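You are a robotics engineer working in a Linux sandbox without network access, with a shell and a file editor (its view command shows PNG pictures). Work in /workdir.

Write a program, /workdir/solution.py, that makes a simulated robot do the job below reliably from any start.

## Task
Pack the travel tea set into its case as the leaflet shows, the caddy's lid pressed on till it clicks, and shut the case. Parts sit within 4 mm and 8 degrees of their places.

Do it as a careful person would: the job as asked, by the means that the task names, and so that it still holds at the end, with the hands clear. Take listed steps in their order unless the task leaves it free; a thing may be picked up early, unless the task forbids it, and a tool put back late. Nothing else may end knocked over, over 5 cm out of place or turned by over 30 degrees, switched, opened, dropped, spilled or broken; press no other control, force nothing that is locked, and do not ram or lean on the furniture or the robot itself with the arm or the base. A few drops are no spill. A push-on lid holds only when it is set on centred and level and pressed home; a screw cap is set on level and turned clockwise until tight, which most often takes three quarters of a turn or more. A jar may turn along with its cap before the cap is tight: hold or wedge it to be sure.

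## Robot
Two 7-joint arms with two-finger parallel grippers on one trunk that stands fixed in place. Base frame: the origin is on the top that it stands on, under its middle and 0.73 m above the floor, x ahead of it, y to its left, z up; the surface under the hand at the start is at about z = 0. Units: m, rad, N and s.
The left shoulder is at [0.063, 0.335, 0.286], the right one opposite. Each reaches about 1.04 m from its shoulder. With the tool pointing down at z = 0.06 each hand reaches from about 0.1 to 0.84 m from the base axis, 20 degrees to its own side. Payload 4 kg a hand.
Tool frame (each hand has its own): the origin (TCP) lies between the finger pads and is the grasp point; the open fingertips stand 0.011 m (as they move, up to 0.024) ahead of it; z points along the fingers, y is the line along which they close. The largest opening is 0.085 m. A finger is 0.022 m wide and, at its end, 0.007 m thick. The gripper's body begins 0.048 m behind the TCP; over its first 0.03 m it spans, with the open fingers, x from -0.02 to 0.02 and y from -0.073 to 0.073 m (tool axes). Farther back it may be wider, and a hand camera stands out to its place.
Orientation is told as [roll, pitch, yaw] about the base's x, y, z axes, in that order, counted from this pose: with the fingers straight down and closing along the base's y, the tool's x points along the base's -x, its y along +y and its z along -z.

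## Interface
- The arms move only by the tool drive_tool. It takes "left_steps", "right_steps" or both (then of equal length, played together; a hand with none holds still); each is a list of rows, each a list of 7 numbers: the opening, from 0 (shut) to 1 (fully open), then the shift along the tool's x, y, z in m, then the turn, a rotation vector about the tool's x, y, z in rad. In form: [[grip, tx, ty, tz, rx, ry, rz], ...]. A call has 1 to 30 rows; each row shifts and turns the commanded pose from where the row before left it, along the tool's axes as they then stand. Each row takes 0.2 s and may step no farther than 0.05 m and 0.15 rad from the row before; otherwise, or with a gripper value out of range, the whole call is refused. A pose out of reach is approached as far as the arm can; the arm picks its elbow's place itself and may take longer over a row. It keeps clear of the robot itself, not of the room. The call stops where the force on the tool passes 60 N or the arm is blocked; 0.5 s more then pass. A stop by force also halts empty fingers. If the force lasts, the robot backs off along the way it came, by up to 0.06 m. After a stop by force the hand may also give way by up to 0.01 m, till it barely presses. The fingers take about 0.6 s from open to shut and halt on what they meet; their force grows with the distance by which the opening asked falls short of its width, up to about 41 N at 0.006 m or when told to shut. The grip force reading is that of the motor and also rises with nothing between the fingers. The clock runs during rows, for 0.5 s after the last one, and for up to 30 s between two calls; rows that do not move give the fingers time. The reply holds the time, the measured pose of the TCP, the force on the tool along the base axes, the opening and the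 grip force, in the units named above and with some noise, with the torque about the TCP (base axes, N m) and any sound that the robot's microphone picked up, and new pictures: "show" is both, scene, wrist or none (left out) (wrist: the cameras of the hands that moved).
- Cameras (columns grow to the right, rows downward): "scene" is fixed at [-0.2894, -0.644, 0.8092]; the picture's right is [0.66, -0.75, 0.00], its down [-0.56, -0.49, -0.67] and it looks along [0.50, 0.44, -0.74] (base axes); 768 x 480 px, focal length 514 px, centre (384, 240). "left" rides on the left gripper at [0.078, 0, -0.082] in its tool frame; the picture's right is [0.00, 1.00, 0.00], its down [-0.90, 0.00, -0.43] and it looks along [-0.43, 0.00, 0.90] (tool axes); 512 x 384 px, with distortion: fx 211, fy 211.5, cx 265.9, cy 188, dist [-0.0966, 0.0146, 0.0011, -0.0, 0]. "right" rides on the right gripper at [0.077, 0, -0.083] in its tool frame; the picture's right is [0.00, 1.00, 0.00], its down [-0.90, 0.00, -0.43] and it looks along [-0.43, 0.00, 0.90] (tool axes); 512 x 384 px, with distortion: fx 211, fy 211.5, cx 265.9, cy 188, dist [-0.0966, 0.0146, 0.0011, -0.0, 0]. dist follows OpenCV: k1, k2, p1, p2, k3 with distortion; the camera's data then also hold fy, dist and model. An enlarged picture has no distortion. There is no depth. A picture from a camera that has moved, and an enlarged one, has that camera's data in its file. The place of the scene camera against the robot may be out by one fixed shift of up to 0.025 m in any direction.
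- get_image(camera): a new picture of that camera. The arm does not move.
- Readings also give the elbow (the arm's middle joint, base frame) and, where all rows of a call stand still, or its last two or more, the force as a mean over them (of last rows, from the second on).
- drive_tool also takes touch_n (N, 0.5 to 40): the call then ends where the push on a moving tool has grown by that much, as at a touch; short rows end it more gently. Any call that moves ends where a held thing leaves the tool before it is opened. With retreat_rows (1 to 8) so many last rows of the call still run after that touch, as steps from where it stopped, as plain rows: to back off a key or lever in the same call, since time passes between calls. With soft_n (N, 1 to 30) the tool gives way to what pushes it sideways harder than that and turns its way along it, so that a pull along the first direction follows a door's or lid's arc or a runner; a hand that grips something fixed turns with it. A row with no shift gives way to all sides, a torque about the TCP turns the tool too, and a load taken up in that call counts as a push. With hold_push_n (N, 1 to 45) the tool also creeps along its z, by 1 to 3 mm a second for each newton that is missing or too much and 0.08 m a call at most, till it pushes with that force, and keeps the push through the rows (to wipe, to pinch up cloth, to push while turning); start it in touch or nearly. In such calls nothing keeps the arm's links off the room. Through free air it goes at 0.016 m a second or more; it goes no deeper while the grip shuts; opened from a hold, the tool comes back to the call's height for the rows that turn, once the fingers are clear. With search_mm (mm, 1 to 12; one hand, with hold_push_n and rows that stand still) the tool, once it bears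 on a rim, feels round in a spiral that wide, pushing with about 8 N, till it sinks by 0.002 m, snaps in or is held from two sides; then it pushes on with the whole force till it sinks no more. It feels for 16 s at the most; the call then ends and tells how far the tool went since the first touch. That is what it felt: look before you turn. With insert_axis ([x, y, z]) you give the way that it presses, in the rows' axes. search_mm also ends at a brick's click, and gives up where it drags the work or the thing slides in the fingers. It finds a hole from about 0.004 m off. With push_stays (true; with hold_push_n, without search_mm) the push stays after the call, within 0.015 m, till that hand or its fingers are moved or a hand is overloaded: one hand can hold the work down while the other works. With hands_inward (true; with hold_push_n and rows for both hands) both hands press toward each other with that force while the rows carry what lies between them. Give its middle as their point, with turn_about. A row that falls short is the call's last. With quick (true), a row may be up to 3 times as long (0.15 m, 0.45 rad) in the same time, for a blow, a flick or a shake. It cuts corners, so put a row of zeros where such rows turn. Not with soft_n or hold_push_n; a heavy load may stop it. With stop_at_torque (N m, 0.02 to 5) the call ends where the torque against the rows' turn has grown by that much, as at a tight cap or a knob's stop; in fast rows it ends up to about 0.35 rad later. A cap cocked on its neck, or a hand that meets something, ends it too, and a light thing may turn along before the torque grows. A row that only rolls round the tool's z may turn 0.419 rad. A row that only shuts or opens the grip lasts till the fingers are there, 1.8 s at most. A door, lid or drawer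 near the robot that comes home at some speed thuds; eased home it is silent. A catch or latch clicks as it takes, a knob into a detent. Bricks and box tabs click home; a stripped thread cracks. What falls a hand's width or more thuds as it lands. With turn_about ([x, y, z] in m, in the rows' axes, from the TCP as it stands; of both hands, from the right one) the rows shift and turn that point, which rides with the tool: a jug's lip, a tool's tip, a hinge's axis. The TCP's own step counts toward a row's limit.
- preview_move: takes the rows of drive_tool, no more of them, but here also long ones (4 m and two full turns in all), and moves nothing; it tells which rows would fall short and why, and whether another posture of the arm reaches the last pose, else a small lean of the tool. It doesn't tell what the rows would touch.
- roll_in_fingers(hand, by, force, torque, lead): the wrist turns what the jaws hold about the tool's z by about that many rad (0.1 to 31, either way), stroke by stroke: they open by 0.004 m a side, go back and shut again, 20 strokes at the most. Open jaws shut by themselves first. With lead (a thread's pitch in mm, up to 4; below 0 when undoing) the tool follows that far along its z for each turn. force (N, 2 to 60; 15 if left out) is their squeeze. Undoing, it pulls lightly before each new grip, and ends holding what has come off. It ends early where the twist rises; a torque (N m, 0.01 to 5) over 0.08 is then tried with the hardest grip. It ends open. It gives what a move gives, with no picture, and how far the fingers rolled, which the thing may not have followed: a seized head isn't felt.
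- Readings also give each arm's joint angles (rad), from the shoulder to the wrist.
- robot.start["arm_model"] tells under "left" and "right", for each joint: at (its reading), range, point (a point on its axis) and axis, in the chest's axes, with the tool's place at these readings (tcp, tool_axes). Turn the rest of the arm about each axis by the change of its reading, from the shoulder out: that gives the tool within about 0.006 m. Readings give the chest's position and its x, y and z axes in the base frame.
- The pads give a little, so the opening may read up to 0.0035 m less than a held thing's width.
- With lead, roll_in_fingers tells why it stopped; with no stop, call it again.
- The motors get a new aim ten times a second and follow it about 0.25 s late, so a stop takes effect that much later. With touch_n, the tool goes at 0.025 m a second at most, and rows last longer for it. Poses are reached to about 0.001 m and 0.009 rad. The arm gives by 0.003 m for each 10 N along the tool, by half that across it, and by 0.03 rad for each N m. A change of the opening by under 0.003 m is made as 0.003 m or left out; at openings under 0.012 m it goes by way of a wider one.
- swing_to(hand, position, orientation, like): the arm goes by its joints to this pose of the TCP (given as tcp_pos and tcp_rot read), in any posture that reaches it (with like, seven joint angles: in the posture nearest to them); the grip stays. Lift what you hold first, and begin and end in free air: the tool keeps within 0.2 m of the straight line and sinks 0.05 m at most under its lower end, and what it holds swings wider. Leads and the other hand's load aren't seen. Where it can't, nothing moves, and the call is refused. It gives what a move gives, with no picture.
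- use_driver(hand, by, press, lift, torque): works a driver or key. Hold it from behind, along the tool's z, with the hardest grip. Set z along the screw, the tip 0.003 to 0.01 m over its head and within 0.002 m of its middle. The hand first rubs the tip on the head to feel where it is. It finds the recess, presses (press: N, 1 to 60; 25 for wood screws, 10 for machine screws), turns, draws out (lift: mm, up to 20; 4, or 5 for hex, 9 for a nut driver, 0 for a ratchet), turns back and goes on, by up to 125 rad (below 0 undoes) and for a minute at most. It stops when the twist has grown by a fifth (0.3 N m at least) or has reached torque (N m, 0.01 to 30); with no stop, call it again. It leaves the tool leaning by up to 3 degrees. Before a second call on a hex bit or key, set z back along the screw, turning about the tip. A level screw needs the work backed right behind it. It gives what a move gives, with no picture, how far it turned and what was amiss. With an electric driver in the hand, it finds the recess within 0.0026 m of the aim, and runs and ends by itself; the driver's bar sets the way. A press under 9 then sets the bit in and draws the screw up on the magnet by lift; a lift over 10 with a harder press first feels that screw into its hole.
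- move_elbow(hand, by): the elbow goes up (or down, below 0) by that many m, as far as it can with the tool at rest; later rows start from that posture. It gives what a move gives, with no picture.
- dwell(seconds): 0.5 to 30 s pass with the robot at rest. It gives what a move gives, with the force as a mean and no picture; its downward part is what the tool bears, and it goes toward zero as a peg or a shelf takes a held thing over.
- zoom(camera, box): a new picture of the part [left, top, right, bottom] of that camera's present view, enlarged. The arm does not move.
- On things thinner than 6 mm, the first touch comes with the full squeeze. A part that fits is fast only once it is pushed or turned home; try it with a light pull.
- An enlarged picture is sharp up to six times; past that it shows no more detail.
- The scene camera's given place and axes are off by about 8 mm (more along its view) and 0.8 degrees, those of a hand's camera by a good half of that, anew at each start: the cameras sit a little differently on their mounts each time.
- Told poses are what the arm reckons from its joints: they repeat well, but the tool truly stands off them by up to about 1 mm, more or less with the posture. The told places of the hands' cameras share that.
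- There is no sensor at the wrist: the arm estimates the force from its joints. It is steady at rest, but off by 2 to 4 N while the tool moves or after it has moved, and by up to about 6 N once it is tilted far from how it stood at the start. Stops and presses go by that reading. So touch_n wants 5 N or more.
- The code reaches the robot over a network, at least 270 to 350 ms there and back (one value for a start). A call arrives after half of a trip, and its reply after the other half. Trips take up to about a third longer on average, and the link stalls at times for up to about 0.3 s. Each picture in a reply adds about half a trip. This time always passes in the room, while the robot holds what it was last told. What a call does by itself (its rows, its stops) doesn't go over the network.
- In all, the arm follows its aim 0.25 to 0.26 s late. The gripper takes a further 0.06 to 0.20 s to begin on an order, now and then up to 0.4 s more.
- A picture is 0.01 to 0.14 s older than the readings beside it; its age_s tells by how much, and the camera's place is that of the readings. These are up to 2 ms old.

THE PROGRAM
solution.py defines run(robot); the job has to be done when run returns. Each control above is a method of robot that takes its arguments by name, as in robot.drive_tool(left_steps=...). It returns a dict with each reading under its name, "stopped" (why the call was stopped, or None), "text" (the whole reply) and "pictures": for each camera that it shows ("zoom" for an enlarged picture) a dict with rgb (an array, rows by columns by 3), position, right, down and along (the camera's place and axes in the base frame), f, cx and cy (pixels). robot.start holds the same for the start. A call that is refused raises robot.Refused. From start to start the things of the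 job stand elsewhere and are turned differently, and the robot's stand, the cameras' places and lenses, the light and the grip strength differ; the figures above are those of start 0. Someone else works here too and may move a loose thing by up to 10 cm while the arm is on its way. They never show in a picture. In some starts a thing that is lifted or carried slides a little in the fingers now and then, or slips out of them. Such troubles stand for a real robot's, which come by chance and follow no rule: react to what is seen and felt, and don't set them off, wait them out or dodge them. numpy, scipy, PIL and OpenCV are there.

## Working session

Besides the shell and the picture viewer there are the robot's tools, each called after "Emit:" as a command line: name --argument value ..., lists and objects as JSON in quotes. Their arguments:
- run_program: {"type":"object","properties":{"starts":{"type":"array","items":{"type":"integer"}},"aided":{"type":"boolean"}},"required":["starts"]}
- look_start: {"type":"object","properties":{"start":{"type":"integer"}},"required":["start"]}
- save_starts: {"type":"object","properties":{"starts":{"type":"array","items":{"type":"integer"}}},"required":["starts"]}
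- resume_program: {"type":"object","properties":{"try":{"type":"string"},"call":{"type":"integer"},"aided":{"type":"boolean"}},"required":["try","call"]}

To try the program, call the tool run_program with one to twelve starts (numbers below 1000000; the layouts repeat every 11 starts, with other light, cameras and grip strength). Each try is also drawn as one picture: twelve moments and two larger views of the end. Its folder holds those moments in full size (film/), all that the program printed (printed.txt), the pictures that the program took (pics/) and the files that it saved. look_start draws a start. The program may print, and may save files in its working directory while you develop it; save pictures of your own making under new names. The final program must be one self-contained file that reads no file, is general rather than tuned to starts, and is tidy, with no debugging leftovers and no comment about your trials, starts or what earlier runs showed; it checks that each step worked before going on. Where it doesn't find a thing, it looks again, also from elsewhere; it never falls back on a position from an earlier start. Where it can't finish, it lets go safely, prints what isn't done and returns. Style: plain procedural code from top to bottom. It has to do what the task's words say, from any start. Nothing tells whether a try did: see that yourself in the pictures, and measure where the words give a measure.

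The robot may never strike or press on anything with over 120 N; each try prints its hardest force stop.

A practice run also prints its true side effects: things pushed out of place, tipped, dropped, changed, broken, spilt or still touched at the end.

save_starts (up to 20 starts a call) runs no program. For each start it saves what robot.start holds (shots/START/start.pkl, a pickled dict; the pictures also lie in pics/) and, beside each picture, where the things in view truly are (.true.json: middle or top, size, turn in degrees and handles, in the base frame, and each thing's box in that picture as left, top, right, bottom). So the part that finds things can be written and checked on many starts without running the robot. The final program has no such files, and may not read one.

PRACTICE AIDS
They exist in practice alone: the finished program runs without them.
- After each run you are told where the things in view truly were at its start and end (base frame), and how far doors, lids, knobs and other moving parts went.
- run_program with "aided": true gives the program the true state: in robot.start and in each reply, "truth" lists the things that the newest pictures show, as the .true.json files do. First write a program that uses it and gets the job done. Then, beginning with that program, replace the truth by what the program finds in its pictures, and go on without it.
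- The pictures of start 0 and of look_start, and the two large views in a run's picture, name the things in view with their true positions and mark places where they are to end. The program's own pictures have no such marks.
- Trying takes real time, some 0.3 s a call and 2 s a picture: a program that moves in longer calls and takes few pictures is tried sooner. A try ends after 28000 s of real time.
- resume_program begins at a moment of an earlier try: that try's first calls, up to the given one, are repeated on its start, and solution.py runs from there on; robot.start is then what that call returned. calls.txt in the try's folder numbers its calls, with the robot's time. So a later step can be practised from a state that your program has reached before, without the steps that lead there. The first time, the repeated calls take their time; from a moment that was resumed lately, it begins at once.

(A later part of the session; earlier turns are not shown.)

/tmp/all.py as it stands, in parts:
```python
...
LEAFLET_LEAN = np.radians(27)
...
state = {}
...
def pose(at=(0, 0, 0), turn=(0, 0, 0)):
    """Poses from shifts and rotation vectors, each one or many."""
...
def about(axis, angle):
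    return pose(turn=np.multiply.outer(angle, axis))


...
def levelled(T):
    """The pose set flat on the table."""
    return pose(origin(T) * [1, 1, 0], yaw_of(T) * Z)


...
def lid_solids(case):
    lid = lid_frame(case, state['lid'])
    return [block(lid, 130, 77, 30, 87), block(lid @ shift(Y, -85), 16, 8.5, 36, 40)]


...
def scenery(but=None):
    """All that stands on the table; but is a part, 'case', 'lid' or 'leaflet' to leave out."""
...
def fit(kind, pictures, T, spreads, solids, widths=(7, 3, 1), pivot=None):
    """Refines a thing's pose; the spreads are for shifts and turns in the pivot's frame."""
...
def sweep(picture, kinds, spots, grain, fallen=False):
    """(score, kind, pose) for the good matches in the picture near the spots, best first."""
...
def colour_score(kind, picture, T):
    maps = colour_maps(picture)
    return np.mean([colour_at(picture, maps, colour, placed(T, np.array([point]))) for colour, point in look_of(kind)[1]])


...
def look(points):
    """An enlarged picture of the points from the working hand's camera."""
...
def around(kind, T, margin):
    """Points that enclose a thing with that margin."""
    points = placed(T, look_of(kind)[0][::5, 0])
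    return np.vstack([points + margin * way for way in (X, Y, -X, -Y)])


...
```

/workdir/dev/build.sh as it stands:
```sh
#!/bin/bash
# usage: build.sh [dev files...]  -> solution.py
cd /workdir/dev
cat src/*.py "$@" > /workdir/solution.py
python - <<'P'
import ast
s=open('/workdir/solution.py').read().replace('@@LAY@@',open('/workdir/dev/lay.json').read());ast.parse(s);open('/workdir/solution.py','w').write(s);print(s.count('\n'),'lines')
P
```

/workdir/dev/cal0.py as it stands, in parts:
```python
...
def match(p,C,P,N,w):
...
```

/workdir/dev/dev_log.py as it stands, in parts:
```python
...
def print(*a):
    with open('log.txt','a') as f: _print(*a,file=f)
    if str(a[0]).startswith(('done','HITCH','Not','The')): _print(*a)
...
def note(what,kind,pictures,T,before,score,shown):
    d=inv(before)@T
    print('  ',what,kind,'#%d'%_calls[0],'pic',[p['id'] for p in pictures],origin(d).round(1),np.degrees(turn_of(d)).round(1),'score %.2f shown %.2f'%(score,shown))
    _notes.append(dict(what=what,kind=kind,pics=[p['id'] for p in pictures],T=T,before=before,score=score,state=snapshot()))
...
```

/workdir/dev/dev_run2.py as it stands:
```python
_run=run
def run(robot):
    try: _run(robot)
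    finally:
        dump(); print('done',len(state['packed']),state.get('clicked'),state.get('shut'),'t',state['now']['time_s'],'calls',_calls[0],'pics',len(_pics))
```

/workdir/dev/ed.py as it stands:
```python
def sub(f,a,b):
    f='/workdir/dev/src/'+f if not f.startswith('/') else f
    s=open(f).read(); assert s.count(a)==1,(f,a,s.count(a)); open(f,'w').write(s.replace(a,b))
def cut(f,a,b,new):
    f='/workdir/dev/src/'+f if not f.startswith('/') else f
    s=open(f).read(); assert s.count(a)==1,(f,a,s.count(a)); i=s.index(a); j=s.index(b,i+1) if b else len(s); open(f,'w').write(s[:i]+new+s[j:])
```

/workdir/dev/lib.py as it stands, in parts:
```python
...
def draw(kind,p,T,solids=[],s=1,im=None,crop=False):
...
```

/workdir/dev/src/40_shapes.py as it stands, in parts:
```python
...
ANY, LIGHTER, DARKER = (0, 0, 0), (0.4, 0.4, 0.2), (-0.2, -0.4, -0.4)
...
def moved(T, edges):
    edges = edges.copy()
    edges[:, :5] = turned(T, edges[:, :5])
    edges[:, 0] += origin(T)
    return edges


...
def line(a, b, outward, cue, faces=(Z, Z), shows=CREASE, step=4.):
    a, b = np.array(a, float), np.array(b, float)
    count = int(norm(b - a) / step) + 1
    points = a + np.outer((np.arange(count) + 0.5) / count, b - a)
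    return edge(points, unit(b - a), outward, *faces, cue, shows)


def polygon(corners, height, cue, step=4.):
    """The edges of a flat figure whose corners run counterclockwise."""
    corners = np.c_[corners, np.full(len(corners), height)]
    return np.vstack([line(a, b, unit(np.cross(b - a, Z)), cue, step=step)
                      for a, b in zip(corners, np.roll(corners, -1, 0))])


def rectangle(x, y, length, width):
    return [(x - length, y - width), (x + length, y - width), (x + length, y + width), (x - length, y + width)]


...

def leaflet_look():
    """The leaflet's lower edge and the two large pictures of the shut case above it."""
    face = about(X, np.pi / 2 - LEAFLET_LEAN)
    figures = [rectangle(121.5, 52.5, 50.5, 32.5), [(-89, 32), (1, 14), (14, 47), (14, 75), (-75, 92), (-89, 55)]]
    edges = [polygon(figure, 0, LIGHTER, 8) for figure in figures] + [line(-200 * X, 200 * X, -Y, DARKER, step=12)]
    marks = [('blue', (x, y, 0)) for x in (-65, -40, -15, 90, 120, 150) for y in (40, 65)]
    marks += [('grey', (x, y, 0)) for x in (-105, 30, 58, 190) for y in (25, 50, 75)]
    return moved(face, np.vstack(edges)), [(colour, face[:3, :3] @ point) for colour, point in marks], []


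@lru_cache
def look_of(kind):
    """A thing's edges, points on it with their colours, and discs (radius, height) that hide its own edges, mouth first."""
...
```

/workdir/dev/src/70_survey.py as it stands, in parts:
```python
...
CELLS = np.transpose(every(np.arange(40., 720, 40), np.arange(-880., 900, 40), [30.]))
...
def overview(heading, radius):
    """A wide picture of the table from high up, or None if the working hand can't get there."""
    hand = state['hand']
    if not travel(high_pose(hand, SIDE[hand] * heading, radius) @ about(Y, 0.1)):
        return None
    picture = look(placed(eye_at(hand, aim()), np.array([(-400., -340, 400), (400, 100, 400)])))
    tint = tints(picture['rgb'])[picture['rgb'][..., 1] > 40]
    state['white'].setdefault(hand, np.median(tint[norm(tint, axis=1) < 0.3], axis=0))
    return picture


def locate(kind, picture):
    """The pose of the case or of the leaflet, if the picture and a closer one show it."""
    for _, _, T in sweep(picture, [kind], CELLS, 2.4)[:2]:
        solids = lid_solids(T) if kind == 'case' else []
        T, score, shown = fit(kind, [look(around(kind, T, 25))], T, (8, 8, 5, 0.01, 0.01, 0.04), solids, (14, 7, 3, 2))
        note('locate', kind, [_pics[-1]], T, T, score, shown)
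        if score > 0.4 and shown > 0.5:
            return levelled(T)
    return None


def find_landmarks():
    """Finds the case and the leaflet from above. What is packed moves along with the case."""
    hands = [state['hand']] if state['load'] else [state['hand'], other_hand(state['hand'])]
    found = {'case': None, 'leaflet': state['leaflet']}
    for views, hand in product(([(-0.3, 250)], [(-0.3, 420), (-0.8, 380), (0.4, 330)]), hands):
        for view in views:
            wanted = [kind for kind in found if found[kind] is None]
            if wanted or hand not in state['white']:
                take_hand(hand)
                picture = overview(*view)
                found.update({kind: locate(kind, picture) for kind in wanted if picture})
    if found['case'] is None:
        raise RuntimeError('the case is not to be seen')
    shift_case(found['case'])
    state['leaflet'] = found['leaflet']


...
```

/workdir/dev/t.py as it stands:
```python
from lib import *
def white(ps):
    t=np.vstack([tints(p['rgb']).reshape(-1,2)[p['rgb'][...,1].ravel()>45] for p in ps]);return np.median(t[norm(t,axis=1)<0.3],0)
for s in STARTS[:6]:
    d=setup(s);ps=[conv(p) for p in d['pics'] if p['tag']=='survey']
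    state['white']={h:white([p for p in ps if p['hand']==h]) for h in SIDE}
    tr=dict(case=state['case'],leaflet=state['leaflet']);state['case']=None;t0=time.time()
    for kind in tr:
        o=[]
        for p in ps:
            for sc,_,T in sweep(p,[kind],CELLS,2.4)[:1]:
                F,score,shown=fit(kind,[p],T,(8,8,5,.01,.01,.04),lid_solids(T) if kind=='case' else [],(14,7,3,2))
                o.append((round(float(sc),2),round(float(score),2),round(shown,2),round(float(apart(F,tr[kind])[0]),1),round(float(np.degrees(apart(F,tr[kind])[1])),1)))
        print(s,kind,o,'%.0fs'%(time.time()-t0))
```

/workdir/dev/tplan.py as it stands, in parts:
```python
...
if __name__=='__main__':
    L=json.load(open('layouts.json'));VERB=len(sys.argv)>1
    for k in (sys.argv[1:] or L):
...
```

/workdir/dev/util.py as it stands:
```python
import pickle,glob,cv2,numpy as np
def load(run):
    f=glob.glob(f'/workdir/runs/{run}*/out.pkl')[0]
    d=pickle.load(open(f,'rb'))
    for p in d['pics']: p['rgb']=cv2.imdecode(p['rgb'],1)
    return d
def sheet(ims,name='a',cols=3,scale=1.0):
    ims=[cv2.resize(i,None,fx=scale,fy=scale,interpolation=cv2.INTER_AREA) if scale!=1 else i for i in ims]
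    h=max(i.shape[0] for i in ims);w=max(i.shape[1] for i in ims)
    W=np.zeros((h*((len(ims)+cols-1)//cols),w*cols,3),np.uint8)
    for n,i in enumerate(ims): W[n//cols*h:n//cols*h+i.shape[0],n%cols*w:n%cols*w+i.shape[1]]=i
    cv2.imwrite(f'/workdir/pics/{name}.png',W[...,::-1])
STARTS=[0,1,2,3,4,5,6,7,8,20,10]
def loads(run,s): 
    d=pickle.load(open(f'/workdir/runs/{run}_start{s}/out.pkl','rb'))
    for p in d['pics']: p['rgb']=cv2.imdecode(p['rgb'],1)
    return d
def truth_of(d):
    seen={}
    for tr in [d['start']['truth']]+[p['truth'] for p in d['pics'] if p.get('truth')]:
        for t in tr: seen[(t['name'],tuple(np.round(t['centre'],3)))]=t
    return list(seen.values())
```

View /workdir/pics/a.png

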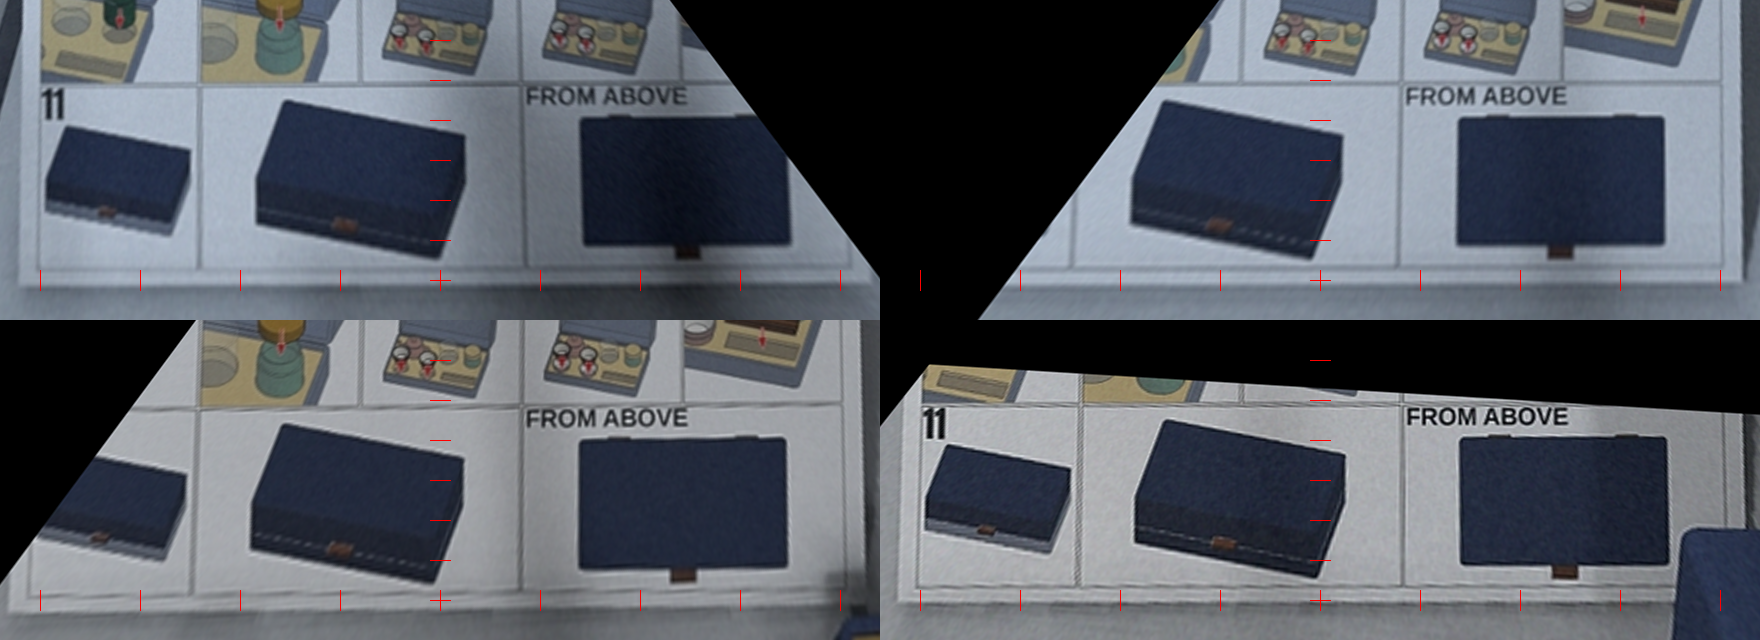

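```bash
cd /workdir/dev; python - <<'P'
from ed import *
cut('40_shapes.py',"def leaflet_look():","@lru_cache",'''def leaflet_look():
    """The leaflet's lower edge and the three pictures of the shut case above it."""
    face = about(X, np.pi / 2 - LEAFLET_LEAN)
    figures = [rectangle(121.5, 51, 51.5, 32), [(-93, 29), (-1, 11), (12, 50), (12, 73), (-78, 91), (-93, 53)],
               [(-197, 37), (-134, 26), (-125, 54), (-125, 66), (-188, 78), (-197, 53)]]
    edges = [polygon(figure, 0, LIGHTER, 8) for figure in figures] + [line(-200 * X, 200 * X, -Y, DARKER, step=12)]
    marks = [('blue', (x, y, 0)) for x in (-175, -145, -65, -20, 90, 150) for y in (48, 62)]
    marks += [('grey', (x, y, 0)) for x in (-108, 28, 56, 188) for y in (25, 50, 75)]
    return moved(face, np.vstack(edges)), [(colour, face[:3, :3] @ point) for colour, point in marks], []


''')
sub('70_survey.py',"@ about(Y, 0.1)):","@ about(Y, 0.3)):")
cut('70_survey.py',"def locate(","def find_landmarks",'''def locate(kind, picture):
    """The pose of the case or of the leaflet, if the picture and a closer one show it."""
    for _, _, T in [match for match in sweep(picture, [kind], CELLS, 2.4) if match[0] > 0.55][:2]:
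        solids, close = lid_solids(T) if kind == 'case' else [], look(around(kind, T, 25))
        T, score, shown = fit(kind, [close], T, (8, 8, 3, 0.01, 0.01, 0.04), solids, (14, 7, 3, 2))
        note('locate', kind, [close], T, pose(), score, shown)
        if score > 0.5 and shown > 0.6 and colour_score(kind, close, T) > 0.6:
            return levelled(T)
    return None


''')
sub('70_survey.py',"([(-0.3, 250)], [(-0.3, 420), (-0.8, 380), (0.4, 330)])","([(-0.3, 310)], [(-0.8, 330), (-0.3, 450), (0.4, 330), (-0.3, 220)])")
s=open('t.py').read().replace("round(shown,2),","round(shown,2),round(float(colour_score(kind,p,F)),2),").replace("STARTS[:6]","STARTS").replace("for kind in tr:","for kind in ['leaflet']:");open('t.py','w').write(s)
P
time python t.py
```

```text
0 leaflet [(0.82, 0.83, 0.96, 0.92, 1.9, 0.6), (0.51, 0.88, 0.77, 0.79, 2.4, 0.5), (0.33, 0.27, 0.94, 0.51, 257.0, 89.8), (0.48, 0.48, 1.0, 0.42, 955.5, 90.1)] 6s
1 leaflet [(0.91, 0.79, 1.0, 1.0, 1.2, 0.6), (0.33, 0.8, 0.52, 0.54, 3.1, 0.6), (0.37, 0.0, 0.0, 0.45, 398.3, 96.0), (0.34, 0.53, 0.89, 0.5, 1068.6, 87.1)] 6s
2 leaflet [(0.57, 0.0, 0.0, 0.42, 343.3, 93.0), (0.35, 0.27, 0.91, 0.4, 565.4, 14.2), (0.36, 0.0, 0.0, 0.59, 373.8, 78.0), (0.32, 0.58, 0.9, 0.5, 1110.4, 86.9)] 6s
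3 leaflet [(0.43, 0.84, 0.64, 0.58, 2.8, 0.4), (0.86, 0.79, 1.0, 0.96, 2.4, 0.3), (0.39, 0.23, 1.0, 0.58, 257.4, 179.0), (0.5, 0.5, 1.0, 0.46, 830.2, 86.9)] 6s
4 leaflet [(0.4, 0.42, 1.0, 0.5, 40.5, 179.4), (0.41, 0.31, 1.0, 0.65, 187.8, 180.0), (0.41, 0.34, 0.6, 0.32, 270.9, 180.0), (0.49, 0.51, 1.0, 0.46, 970.2, 87.1)] 6s
5 leaflet [(0.6, 0.83, 0.81, 0.79, 1.2, 0.9), (0.73, 0.82, 0.93, 1.0, 0.7, 0.8), (0.43, 0.39, 0.97, 0.47, 210.9, 86.6), (0.43, 0.5, 1.0, 0.46, 885.1, 92.1)] 6s
6 leaflet [(0.83, 0.8, 0.97, 0.92, 2.1, 0.3), (0.5, 0.85, 0.67, 0.71, 2.6, 0.4), (0.41, 0.32, 1.0, 0.61, 314.5, 97.5), (0.37, 0.23, 0.79, 0.38, 916.3, 90.2)] 6s
7 leaflet [(0.57, 0.0, 0.0, 0.5, 394.3, 93.0), (0.37, 0.57, 0.68, 0.29, 117.8, 179.7), (0.35, 0.0, 0.0, 0.29, 401.5, 84.0), (0.3, 0.6, 0.92, 0.51, 1031.7, 87.0)] 5s
8 leaflet [(0.68, 0.81, 0.96, 0.92, 10.0, 0.7), (0.48, 0.86, 0.76, 0.75, 9.4, 0.5), (0.29, 0.3, 1.0, 0.34, 655.4, 83.2), (0.48, 0.49, 1.0, 0.5, 959.9, 88.9)] 6s
20 leaflet [(0.55, 0.0, 0.0, 0.5, 339.1, 88.0), (0.42, 0.36, 0.82, 0.53, 400.9, 179.5), (0.4, 0.23, 0.94, 0.54, 445.3, 179.4), (0.27, 0.56, 0.93, 0.49, 1096.6, 91.9)] 6s
10 leaflet [(0.42, 0.47, 0.83, 0.5, 15.7, 179.9), (0.45, 0.41, 1.0, 0.46, 62.8, 179.9), (0.37, 0.0, 0.0, 0.34, 216.2, 173.1), (0.5, 0.5, 0.99, 0.42, 932.1, 89.9)] 5s
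real	1m5.028s
user	1m4.756s
sys	0m0.444s
```

```bash
cd /workdir/dev; python - <<'P'
from ed import *
sub('70_survey.py',"if match[0] > 0.55][:2]","if match[0] > 0.45][:2]")
sub('70_survey.py',"score > 0.5 and shown > 0.6 and colour_score(kind, close, T) > 0.6","score > 0.5 and shown > 0.6 and colour_score(kind, close, T) > 0.7")
import json
L=json.load(open('layouts.json'))
for k,v in (L.items() if isinstance(L,dict) else enumerate(L)):
    for t in v:
        if 'leaflet' in t['name']: print(k,t['centre'],t['size'],t.get('yaw'),t.get('tilt'))
P
./build.sh dev_log.py dev_run2.py
```

```text
1808 linesTraceback (most recent call last):
  File "<stdin>", line 8, in <module>
TypeError: string indices must be integers, not 'str'
```

```bash
cd /workdir/dev; python - <<'P'
import json
L=json.load(open('layouts.json'))
for k,v in L.items():
    v=[x for x in v.values() if isinstance(x,list)][0] if isinstance(v,dict) else v
    for t in v:
        if 'leaflet' in t['name']: print(k,t['centre'],t['size'],t.get('yaw'),t.get('tilt'))
P
```

```text
0 [0.487, 0.171, 0.133] [0.42, 0.193, 0.265] -90.0 0
1 [0.557, 0.262, 0.133] [0.42, 0.193, 0.265] -87.0 0
2 [0.613, 0.278, 0.133] [0.42, 0.193, 0.265] -87.0 0
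3 [0.551, 0.041, 0.133] [0.42, 0.193, 0.265] -87.0 0
4 [0.605, 0.176, 0.133] [0.42, 0.193, 0.265] -87.0 0
5 [0.491, 0.097, 0.133] [0.42, 0.193, 0.265] -92.0 0
6 [0.545, 0.182, 0.133] [0.42, 0.193, 0.265] -90.0 0
7 [0.616, 0.193, 0.133] [0.42, 0.193, 0.265] -87.0 0
8 [0.5, 0.171, 0.133] [0.42, 0.193, 0.265] -89.0 0
9 [0.625, 0.256, 0.133] [0.42, 0.193, 0.265] -92.0 0
10 [0.61, 0.13, 0.133] [0.42, 0.193, 0.265] -90.0 0
```

Emit:
run_program --starts '[3,0]' --aided true

```text
start 3: the program ran to its end; ended at 1172 s after 523 calls; force stops 0; side effects: set scoop is still touched; picture: runs/017_start3/film.png
truly, at the start (base frame, m): travel tea case middle [0.263, -0.236, 0.015], turned -88.0 degrees; little clay pot middle [0.169, 0.093, 0.032], turned -175.0 degrees; infuser basket middle [0.363, 0.227, 0.02], turned -169.0 degrees; clay pot lid middle [0.281, -0.037, 0.012], turned 166.0 degrees; glass tea pitcher middle [0.195, -0.41, 0.039], turned 88.0 degrees; small tea caddy middle [0.394, -0.531, 0.036], turned -101.0 degrees; small clay cup middle [0.257, 0.213, 0.024], turned 152.0 degrees; small clay cup middle [0.375, -0.037, 0.016], turned -157.0 degrees; small clay cup middle [0.195, -0.489, 0.024], turned 138.0 degrees; small clay cup middle [0.28, -0.469, 0.024], turned -56.0 degrees; bamboo tea scoop middle [0.287, -0.614, 0.014], turned 96.0 degrees; caddy lid middle [0.155, -0.578, 0.014], turned 126.0 degrees; tea set leaflet middle [0.551, 0.041, 0.133], turned -87.0 degrees; travel tea case lid middle [0.398, -0.232, 0.093], turned to 108.0 degrees (shut 0.0, open 108.0); second tea set board middle [0.283, -0.5, 0.004], turned -90.0 degrees; first tea set board middle [0.283, 0.11, 0.004], turned -90.0 degrees
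truly, at the end (base frame, m): travel tea case middle [0.263, -0.236, 0.015], turned -88.0 degrees; little clay pot middle [0.287, -0.164, 0.032], turned -88.0 degrees; infuser basket middle [0.288, -0.162, 0.041], turned 68.0 degrees; clay pot lid middle [0.288, -0.162, 0.062], turned -179.0 degrees; glass tea pitcher middle [0.292, -0.261, 0.039], turned -88.0 degrees; small tea caddy middle [0.294, -0.329, 0.036], turned -85.0 degrees; small clay cup middle [0.218, -0.147, 0.024], turned 125.0 degrees; small clay cup middle [0.218, -0.147, 0.034], turned 163.0 degrees; small clay cup middle [0.221, -0.222, 0.034], turned -133.0 degrees; small clay cup middle [0.221, -0.223, 0.024], turned 10.0 degrees; bamboo tea scoop middle [0.27, -0.657, 0.359], turned 122.0 degrees; caddy lid middle [0.294, -0.329, 0.06], turned -109.0 degrees; second tea set board middle [0.283, -0.5, 0.004], turned -90.0 degrees
truly, parts that move: travel tea case lid turns from 0 (shut) to 108 (open) degrees: 108 at the start, 108 to 108 on the way, 108 at the end
HITCH #349 the case is not where it was
HITCH #359 the case is not to be seen
HITCH #370 the case is not to be seen
HITCH #381 the case is not to be seen
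HITCH #392 the case is not to be seen
HITCH #402 the case is not to be seen
HITCH #413 the case is not to be seen
HITCH #424 the case is not to be seen
HITCH #434 the case is not to be seen
HITCH #445 the case is not to be seen
HITCH #455 the case is not to be seen
HITCH #466 the case is not to be seen
HITCH #476 the case is not to be seen
HITCH #491 the case is not to be seen
HITCH #501 the case is not to be seen
HITCH #511 the case is not to be seen
HITCH #521 the case is not to be seen
done 10 True False t 1171.5 calls 523 pics 181

start 0: the program crashed; ended at 333 s after 177 calls; force stops 0; side effects: set jug is still touched; picture: runs/017_start0/film.png
truly, at the start (base frame, m): travel tea case middle [0.215, -0.223, 0.015], turned -89.0 degrees; little clay pot middle [0.243, -0.021, 0.026], turned -72.0 degrees; infuser basket middle [0.236, 0.199, 0.024], turned 61.0 degrees; clay pot lid middle [0.224, 0.098, 0.02], turned 51.0 degrees; glass tea pitcher middle [0.317, -0.427, 0.039], turned -33.0 degrees; small tea caddy middle [0.351, -0.539, 0.036], turned 72.0 degrees; small clay cup middle [0.126, 0.178, 0.024], turned 92.0 degrees; small clay cup middle [0.136, 0.087, 0.024], turned 168.0 degrees; small clay cup middle [0.157, -0.458, 0.024], turned -19.0 degrees; small clay cup middle [0.228, -0.43, 0.024], turned -90.0 degrees; bamboo tea scoop middle [0.104, -0.551, 0.013], turned 69.0 degrees; caddy lid middle [0.231, -0.585, 0.016], turned -130.0 degrees; tea set leaflet middle [0.487, 0.171, 0.133], turned -90.0 degrees; travel tea case lid middle [0.351, -0.222, 0.093], turned to 108.0 degrees (shut 0.0, open 108.0); second tea set board middle [0.233, -0.5, 0.004], turned -90.0 degrees; first tea set board middle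 [0.233, 0.11, 0.004], turned -90.0 degrees
truly, at the end (base frame, m): travel tea case middle [0.215, -0.223, 0.015], turned -89.0 degrees; glass tea pitcher middle [0.326, -0.431, 0.078], turned -33.0 degrees; small tea caddy middle [0.351, -0.539, 0.036], turned 72.0 degrees; small clay cup middle [0.126, 0.178, 0.024], turned 92.0 degrees; small clay cup middle [0.136, 0.087, 0.024], turned 168.0 degrees; small clay cup middle [0.157, -0.458, 0.024], turned -19.0 degrees; small clay cup middle [0.228, -0.43, 0.024], turned -90.0 degrees; bamboo tea scoop middle [0.104, -0.551, 0.013], turned 69.0 degrees; caddy lid middle [0.231, -0.585, 0.016], turned -130.0 degrees; second tea set board middle [0.233, -0.5, 0.004], turned -90.0 degrees; travel tea case lid middle [0.351, -0.222, 0.093], turned to 108.0 degrees (shut 0.0, open 108.0)
truly, parts that move: travel tea case lid turns from 0 (shut) to 108 (open) degrees: 108 at the start, 108 to 108 on the way, 108 at the end
done 3 False False t 333.1 calls 177 pics 73
Traceback (most recent call last):
  File "solution.py", line 1806, in run
    try: _run(robot)
         ~~~~^^^^^^^
  File "solution.py", line 1741, in run
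    work(robot)
    ~~~~^^^^^^^
  File "solution.py", line 1748, in work
    next_move()
    ~~~~~~~~~^^
  File "solution.py", line 1726, in next_move
    deliver(due[0])
    ~~~~~~~^^^^^^^^
  File "solution.py", line 1597, in deliver
    set_aside(number)
    ~~~~~~~~~^^^^^^^^
  File "solution.py", line 1612, in set_aside
    here, spots, found = origin(tool_pose()), free_spots(), []
                                              ~~~~~~~~~~^^
  File "solution.py", line 1603, in free_spots
    hull = cv2.convexHull(np.float32(things)[:, :2])
cv2.error: OpenCV(4.12.0) /io/opencv/modules/imgproc/src/convhull.cpp:143: error: (-215:Assertion failed) total >= 0 && (depth == CV_32F || depth == CV_32S) in function 'convexHull'
```

```bash
cd /workdir; head -n 150 runs/017_start3/log.txt | cut -c1-170
```

```text
   locate leaflet #10 pic [1] [456.1  32.2  -5.4] [ -0.8   1.2 -87. ] score 0.80 shown 1.00
   locate case #16 pic [3] [ 265.1 -238.9    1.8] [ -0.2   0.3 -88.4] score 0.74 shown 1.00
CAL right 5 [-2.1 -1.5  1.7  0.  -0.   0.7 -2.  -3.4 -1.2] 0.63
CAL left 5 [-0.4 -0.9 -1.3 -2.4  5.1 -6.9  6.  -2.1  0.5] 0.76
VIEW left [ 134. -145.  393.] [ 160. -200.   30.] 104 ['pot', 'infuser', 'pot lid', 'pitcher', 'caddy', 'caddy lid', 'cup', 'scoop']
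   found? pot lid #47 pic [15] [280.8 -38.2   0.5] [-0.7  0.3  1.1] score 0.87 shown 0.82
   found? pot lid #48 pic [16] [ 220.8 -223.7   16.7] [ 2.7 -0.6 -0.6] score 0.81 shown 0.38
   found? pitcher #49 pic [17] [285.7 -85.5   9.3] [  4.3   6.2 -32.2] score 0.35 shown 0.38
   found? pot lid #50 pic [18] [ 218.2 -147.5   17.1] [ 3.4  0.4 -0.9] score 0.79 shown 0.37
   found? caddy lid #52 pic [20] [ 157.6 -578.7    6.8] [  0.8 -17.8  -1. ] score 0.81 shown 0.86
   found? cup #53 pic [21] [ 280.3 -469.9    8.8] [ 0.  -0.1 -3.7] score 0.91 shown 0.81
   found? cup #54 pic [22] [ 195.2 -489.8    8.6] [ 0.1 -0.1  2.9] score 0.87 shown 0.80
   found? pitcher #55 pic [23] [ 195.3 -411.1    7.9] [-0.2 -0.1 88.5] score 0.81 shown 0.75
   found? scoop #56 pic [24] [ 288.8 -615.1    6. ] [  2.  -10.7  95.5] score 0.77 shown 0.50
   found? cup #58 pic [26] [375.5 -37.7  -0.7] [-0.  -0.1 -3.3] score 0.92 shown 0.84
   found? pitcher #59 pic [27] [399.7 -88.3   7.4] [ -7.6  17.3 138.4] score 0.32 shown 0.41
   found? pitcher #60 pic [28] [289.2 -85.5   6.9] [ 2.7 -6.6 55.6] score 0.37 shown 0.37
VIEW right [ 296. -583.  401.] [ 320. -640.   30.] 154 ['pot', 'infuser', 'caddy', 'cup']
   found? caddy #66 pic [30] [ 394.6 -532.5    8.4] [-0.3  0.1 -0.5] score 0.83 shown 0.84
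   found? scoop #67 pic [31] [ 287.3 -614.4    6.5] [ 5.7 -3.6 96.5] score 0.60 shown 0.42
   found? pitcher #68 pic [32] [ 311.1 -631.4    5.8] [ 5.5 16.2 40.8] score 0.31 shown 0.40
   found? cup #70 pic [34] [ 463.5 -799.4    3.9] [-2.5  1.9  0.2] score 0.20 shown 0.40
   found? cup #71 pic [35] [ 512.4 -799.     4.2] [-2.8  0.2 -1.7] score 0.21 shown 0.38
   found? pitcher #72 pic [36] [ 422.  -842.4    9.7] [-29.6   1.1  28.8] score 0.29 shown 0.36
   found? cup #75 pic [39] [ 503.8 -226.7   12.3] [-53.4  -1.    0.1] score 0.10 shown 0.39
VIEW right [  13. -618.  433.] [ 120. -640.   30.] 55 ['pot', 'infuser', 'cup']
VIEW right [169. 141. 433.] [200.  80.  30.] 136 ['pot', 'infuser', 'cup']
   found? cup #83 pic [43] [258.4 211.8   9.2] [-0.1 -0.1 -0. ] score 0.91 shown 0.78
   found? pot #84 pic [44] [171.6  91.6   9.2] [   0.1   -0.2 -174.8] score 0.89 shown 0.75
   found? infuser #86 pic [46] [364.8 219.8   5.2] [-22.5   0.4   3.2] score 0.82 shown 0.63
FETCH pot right 3.0 8
   again pot #90 pic [47] [ 0.1 -0.9 -0.3] [-0.   0.1  0.2] score 0.90 shown 1.00
   measure pot #93 pic [48] [ 0.3 -0.2  0.1] [-0.1  0.1 -0. ] score 0.92 shown 1.00
   load pot #98 pic [49] [0.7 0.7 0.4] [ 0.  -0.2  0.1] score 0.90 shown 1.00
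   case case #99 pic [49, 50] [-0.3  1.   1.8] [0.1 0.  0. ] score 0.71 shown 0.57
   bias [-0.2 -0.4 -0.8] [ 0.1 -0.1 -0.2]
LOWER #105 pot drop 0.0 left 0.8 False [-0.5  0.3  0.8] [-0.8 -0.3 -2. ]
   measure pot #109 pic [51] [-0.5  0.5 -0.9] [-0.3  0.  -0.3] score 0.82 shown 0.88
SEATED pot [-0.5  0.5 -0.9] [-0.3  0.  -0.3]
FETCH infuser left 4.6 22
   again infuser #115 pic [52] [-1.7  0.3  0.4] [ 0.1  0.3 -0. ] score 0.93 shown 1.00
   measure infuser #118 pic [53] [-0.1 -0.  -0.1] [-0.  -0.   0.1] score 0.96 shown 1.00
   load infuser #125 pic [54] [ 0.2  0.5 -0.3] [ 0.1  0.6 -0.4] score 0.94 shown 0.98
   case case #126 pic [54, 55] [-0.  -1.3 -2.5] [-0.1 -0.2 -0.1] score 0.80 shown 0.75
   measure pot #126 pic [54] [-0.2 -0.9  0. ] [ 0.  -0.1 -0. ] score 0.90 shown 0.39
   bias [0.5 0.9 0.2] [-0.2  0.1 -0.1]
LOWER #132 infuser drop 5.0 left 0.9 False [ 0.4 -0.   5.9] [ 0.1 -0.1  2.3]
   measure infuser #136 pic [56] [-0.1  0.3  0.6] [-0.1  0.1 -0. ] score 0.98 shown 0.73
SEATED infuser [-0.6 -0.4  0.6] [-0.1  0.1 -0. ]
FETCH pot lid left 1.4 1
   again pot lid #139 pic [57] [-0.   1.2 -1.2] [ 0.4 -0.5  0. ] score 0.93 shown 1.00
   measure pot lid #142 pic [58] [-0.3  0.1  0.6] [-0.1  0.1 -0.1] score 0.92 shown 0.71
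   load pot lid #147 pic [59] [-0.4  0.3 -0.1] [0.3 0.4 0.9] score 0.92 shown 0.66
   case case #148 pic [59, 60] [0.  0.2 0.4] [ 0.2 -0.1  0.1] score 0.75 shown 0.62
   measure infuser #148 pic [59] [-0.1  0.4 -0. ] [-0. -0.  0.] score 0.97 shown 0.15
   bias [ 0.7  1.6 -0.1] [-0.1 -0.1 -0.1]
LOWER #154 pot lid drop 0.0 left 0.7 False [ 0.4 -0.   0.7] [ 0.9 -0.1  1. ]
   measure pot lid #158 pic [61] [ 0.6 -0.5  0.4] [ 0.6  0.2 -0.1] score 0.83 shown 1.00
SEATED pot lid [ 1.1 -0.1  0.4] [0.6 0.2 0. ]
FETCH pitcher right 4.2 32
   again pitcher #163 pic [62] [ 0.4 -0.7  0.7] [ 0.   0.1 -0.2] score 0.77 shown 1.00
   measure pitcher #166 pic [63] [-0.1  0.1  0.4] [ 0.1 -0.   0. ] score 0.75 shown 1.00
   load pitcher #172 pic [64] [0.8 0.7 0.4] [ 0.1 -0.2 -0.6] score 0.72 shown 0.98
   case case #173 pic [64, 65] [-0.2  0.8  1.7] [0.1 0.1 0.1] score 0.75 shown 0.49
   bias [ 0.2 -0.4 -0.6] [-0.1  0.1 -0.3]
LOWER #179 pitcher drop 0.0 left 0.7 False [ 0.1 -0.3  0.7] [ 1.7  1.1 -1.3]
   measure pitcher #183 pic [66] [-0.1  0.6 -0.2] [-0.3  0.1  0.7] score 0.83 shown 0.81
SEATED pitcher [-0.   0.6 -0.2] [-0.3  0.1  0.9]
FETCH caddy right 1.7 8
   again caddy #187 pic [67] [0.1 0.9 0.1] [-0.  -0.2  0. ] score 0.94 shown 1.00
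   measure caddy #190 pic [68] [-0.   0.3  0.2] [ 0.1 -0.   0. ] score 0.96 shown 1.00
   load caddy #195 pic [69] [ 0.5 -0.1  0.2] [-0.   0.1  1.5] score 0.94 shown 0.99
   case case #196 pic [69, 70] [ 0.4  0.6 -0.6] [ 0.2 -0.1 -0.1] score 0.70 shown 0.48
   bias [ 0.2 -1.1 -0.4] [ 0.1 -0.  -0.1]
LOWER #202 caddy drop 0.0 left 0.2 False [-0.   0.2  0.2] [0.  0.7 1.8]
   measure caddy #206 pic [71] [-0.2 -0.3 -0.9] [-0.   0.4  0.2] score 0.94 shown 0.83
SEATED caddy [-0.2 -0.3 -0.9] [-0.   0.4 -0. ]
FETCH caddy lid right 4.7 34
OFF 3.04509702574771 0.006226974283867092 [-1.71  0.55  0.37  2.33 -0.88  0.91 -0.05]
OFF 3.0971459709608427 0.003613221614655389 [-1.71  0.55  0.37  2.33 -0.87  0.91 -0.06]
OFF 3.0971459709608427 0.003613221614655389 [-1.71  0.55  0.37  2.33 -0.87  0.91 -0.06]
   again caddy lid #212 pic [72] [-0.7  0.1  0.7] [-0.9  2.6  0. ] score 0.83 shown 1.00
   measure caddy lid #215 pic [73] [-0.1  0.1 -0.2] [-0.7  1.1  0. ] score 0.89 shown 1.00
   load caddy lid #221 pic [74] [-1.1 -0.   0.1] [ 0.2 -0.6 -0.7] score 0.83 shown 1.00
   case case #222 pic [74, 75] [0.4 0.1 0. ] [-0.2 -0.   0. ] score 0.74 shown 0.44
   measure caddy #222 pic [74] [0.  0.4 0. ] [-0.  -0.2  0. ] score 0.90 shown 0.52
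   bias [-1.4  0.4 -0.4] [ 0.  -0.1  0.1]
LOWER #228 caddy lid drop 0.0 left 1.5 False [-0.3 -0.3  1.5] [-0.5  1.1  3.6]
   measure caddy lid #232 pic [76] [-0.5 -0.4  1.5] [-0.4  1.9  0.2] score 0.88 shown 0.93
SEATED caddy lid [-0.6 -0.4  1.5] [-0.4  1.9  0. ]
PRESS [ 1.4 -1.3 -1.6] [1.3 2.4 2.1] None
PRESS [ 1.6 -1.3 -1.8] [1.2 2.6 3.3] None
PRESS [ 1.9 -1.3 -2.1] [1.  2.5 8.5] None
PRESS [ 2.1 -1.3 -2.2] [ 1.   1.3 11.2] None
PRESS [ 2.2 -1.3 -2.4] [ 0.2  1.2 14.7] None
PRESS [ 2.3 -1.6 -2.6] [ 0.8  1.7 16.9] None
PRESS [ 2.4 -1.5 -3. ] [ 0.7  1.2 19.9] None
PRESS [ 2.2 -1.2 -3.5] [-1.4  0.7 23. ] snap
FETCH cup right 2.0 8
OFF 2.8809604355247327 0.001386825872076715 [ 0.97  0.94 -0.44  1.06  0.27  1.31 -0.83]
OFF 2.8788419200961073 0.0031169130932887645 [ 0.97  0.94 -0.44  1.06  0.27  1.31 -0.83]
OFF 2.8256988564073318 0.0031169130932887645 [ 0.97  0.94 -0.44  1.06  0.27  1.31 -0.83]
   again cup #250 pic [77] [-0.2  0.8 -0. ] [ 0.1 -0.1 -0. ] score 0.90 shown 1.00
   measure cup #253 pic [78] [-0.2  0.1  0.4] [ 0.1 -0.1  0. ] score 0.88 shown 1.00
   load cup #258 pic [79] [ 0.4 -0.1  0.3] [ 0.5 -0.3 -0.1] score 0.81 shown 0.98
   case case #259 pic [79, 80] [-1.1 -0.2  0.9] [-0.1  0.5  0. ] score 0.67 shown 0.57
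   bias [-0.6 -0.5  0.4] [ 0.3 -0.1  0.4]
LOWER #265 cup drop 1.0 left 0.4 False [-0.3 -0.8  1.4] [ 0.2 -0.2 -0.4]
   measure cup #269 pic [81] [ 0.4 -0.4 -0.5] [ 0.  -0.2  0.2] score 0.85 shown 0.77
SEATED cup [ 0.4 -0.4 -0.5] [ 0.  -0.2 -0. ]
FETCH cup right 2.1 16
   again cup #272 pic [82] [0.7 0.3 0.2] [-0.3 -0.   0. ] score 0.91 shown 1.00
   measure cup #275 pic [83] [-0.1  0.  -0.1] [-0.  -0.1 -0. ] score 0.87 shown 1.00
   load cup #280 pic [84] [-0.3 -0.6  0.9] [ 0.  -0.1 -1.1] score 0.84 shown 0.98
   case case #281 pic [84, 85] [ 0.2  0.  -0.3] [ 0.  -0.1  0.3] score 0.60 shown 0.45
   bias [-0.5  0.3  0.6] [0.2 0.1 0.3]
LOWER #287 cup drop 0.0 left 0.6 False [ 0.  -0.1  0.6] [1.3 1.6 0.4]
   measure cup #291 pic [86] [ 0.4  0.1 -0.1] [ 0.   0.1 -0.4] score 0.90 shown 0.75
SEATED cup [ 0.4  0.1 -0.1] [0.  0.1 0. ]
FETCH cup right 1.4 8
   again cup #294 pic [87] [0.7 0.4 1.9] [ 0. -0. -0.] score 0.88 shown 1.00
   measure cup #297 pic [88] [-0.3 -0.   0. ] [ 0.1 -0.1  0.1] score 0.89 shown 1.00
   load cup #302 pic [89] [ 0.5  0.4 -0.3] [-0.2  0.1  0.2] score 0.85 shown 0.98
   case case #303 pic [89, 90] [0.1 0.3 0.2] [ 0.  -0.1 -0.3] score 0.69 shown 0.47
   measure cup #303 pic [89] [-0.4 -0.1  0. ] [ 0.1 -0.  -0. ] score 0.95 shown 0.35
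   bias [ 0.  -0.2  0.1] [0.1 0.3 0.1]
LOWER #309 cup drop 0.0 left 0.8 False [-0.1 -0.   0.8] [0.9 1.  0.3]
   measure cup #313 pic [91] [0.1 0.1 0.2] [0.1 0.  0.1] score 0.91 shown 0.74
SEATED cup [ 0.3 -0.4  0.2] [ 0.1  0.  -0. ]
FETCH cup right 1.9 16
   again cup #316 pic [92] [ 0.6 -0.3  0.3] [-0.4 -0.  -0. ] score 0.93 shown 1.00
   measure cup #319 pic [93] [-0.1  0.4  0.2] [-0.1 -0.   0. ] score 0.90 shown 1.00
   load cup #324 pic [94] [-0.9 -0.1  0.2] [ 0.1  0.1 -1.3] score 0.82 shown 0.97
   case case #325 pic [94, 95] [-0.8 -0.3  0.6] [0.1 0.2 0.2] score 0.75 shown 0.37
   measure cup #325 pic [94] [-0.7 -0.5 -0. ] [-0. -0. -0.] score 0.95 shown 0.37
   bias [-0.3  0.4 -0.2] [0.1 0.  0.1]
LOWER #331 cup drop 0.0 left 0.0 False [-0.3  0.2  0. ] [1.6 0.6 1.5]
   measure cup #335 pic [96] [ 0.4 -0.3 -0.4] [0.1 0.2 0.4] score 0.91 shown 0.72
SEATED cup [ 0.1 -0.5 -0.4] [0.1 0.2 0. ]
FETCH scoop right 8.2 48
   again scoop #339 pic [97] [3.6 1.  0.3] [ 5.3 -1.  -0. ] score 0.74 shown 1.00
   measure scoop #342 pic [98] [-0.3 -0.2  1. ] [-0.8  0.2  0. ] score 0.76 shown 0.92
   load scoop #348 pic [99] [-0.2  1.2  0.1] [ 0.7 -0.3 -0. ] score 0.78 shown 0.96
   case case #349 pic [99, 100] [ 0.1 -0.5 -1.1] [-0.3 -0.3 -0.3] score 0.36 shown 0.16
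HITCH #349 the case is not where it was
HITCH #359 the case is not to be seen
HITCH #370 the case is not to be seen
HITCH #381 the case is not to be seen
HITCH #392 the case is not to be seen
HITCH #402 the case is not to be seen
```

```bash
cd /workdir/dev; cat >> lib.py <<'P'
def rec(run,s):
    d=pickle.load(open(f'/workdir/runs/{run}_start{s}/out.pkl','rb'))
    for p in d['pics']: p['rgb']=cv2.imdecode(p['rgb'],1).astype(np.float32)
    return d
def at(d,call): state.update(pickle.loads(d['snaps'][call]))
def plainim(p): return (255*(p['rgb']/255)**0.7).astype(np.uint8)
def label(im,t): cv2.putText(im,str(t),(4,16),0,0.55,(255,255,0),1,cv2.LINE_AA); return im
def show_notes(d,sel,cols=3,s=1,name='a'):
    ims=[]
    for n in d['notes']:
        if sel(n):
            state.update(pickle.loads(n['state']))
            for i in n['pics']: ims.append(label(draw(n['kind'],d['pics'][i],n['T'],[],s),f"{i} {n['what']} {n['kind']} {n['score']:.2f}"))
    sheet(ims,name,cols)
def note(*a): pass
P
cat > t2.py <<'P'
from lib import *
d=rec('017',3)
ims=[]
for i in (99,100,101,102,16,96):
    p=d['pics'][i];at(d,p['call']-1);ims.append(label(draw('case',p,state['case'],scenery('case')),i))
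sheet(ims,'a',3)
P
python t2.py
```

```text
(no output)
```

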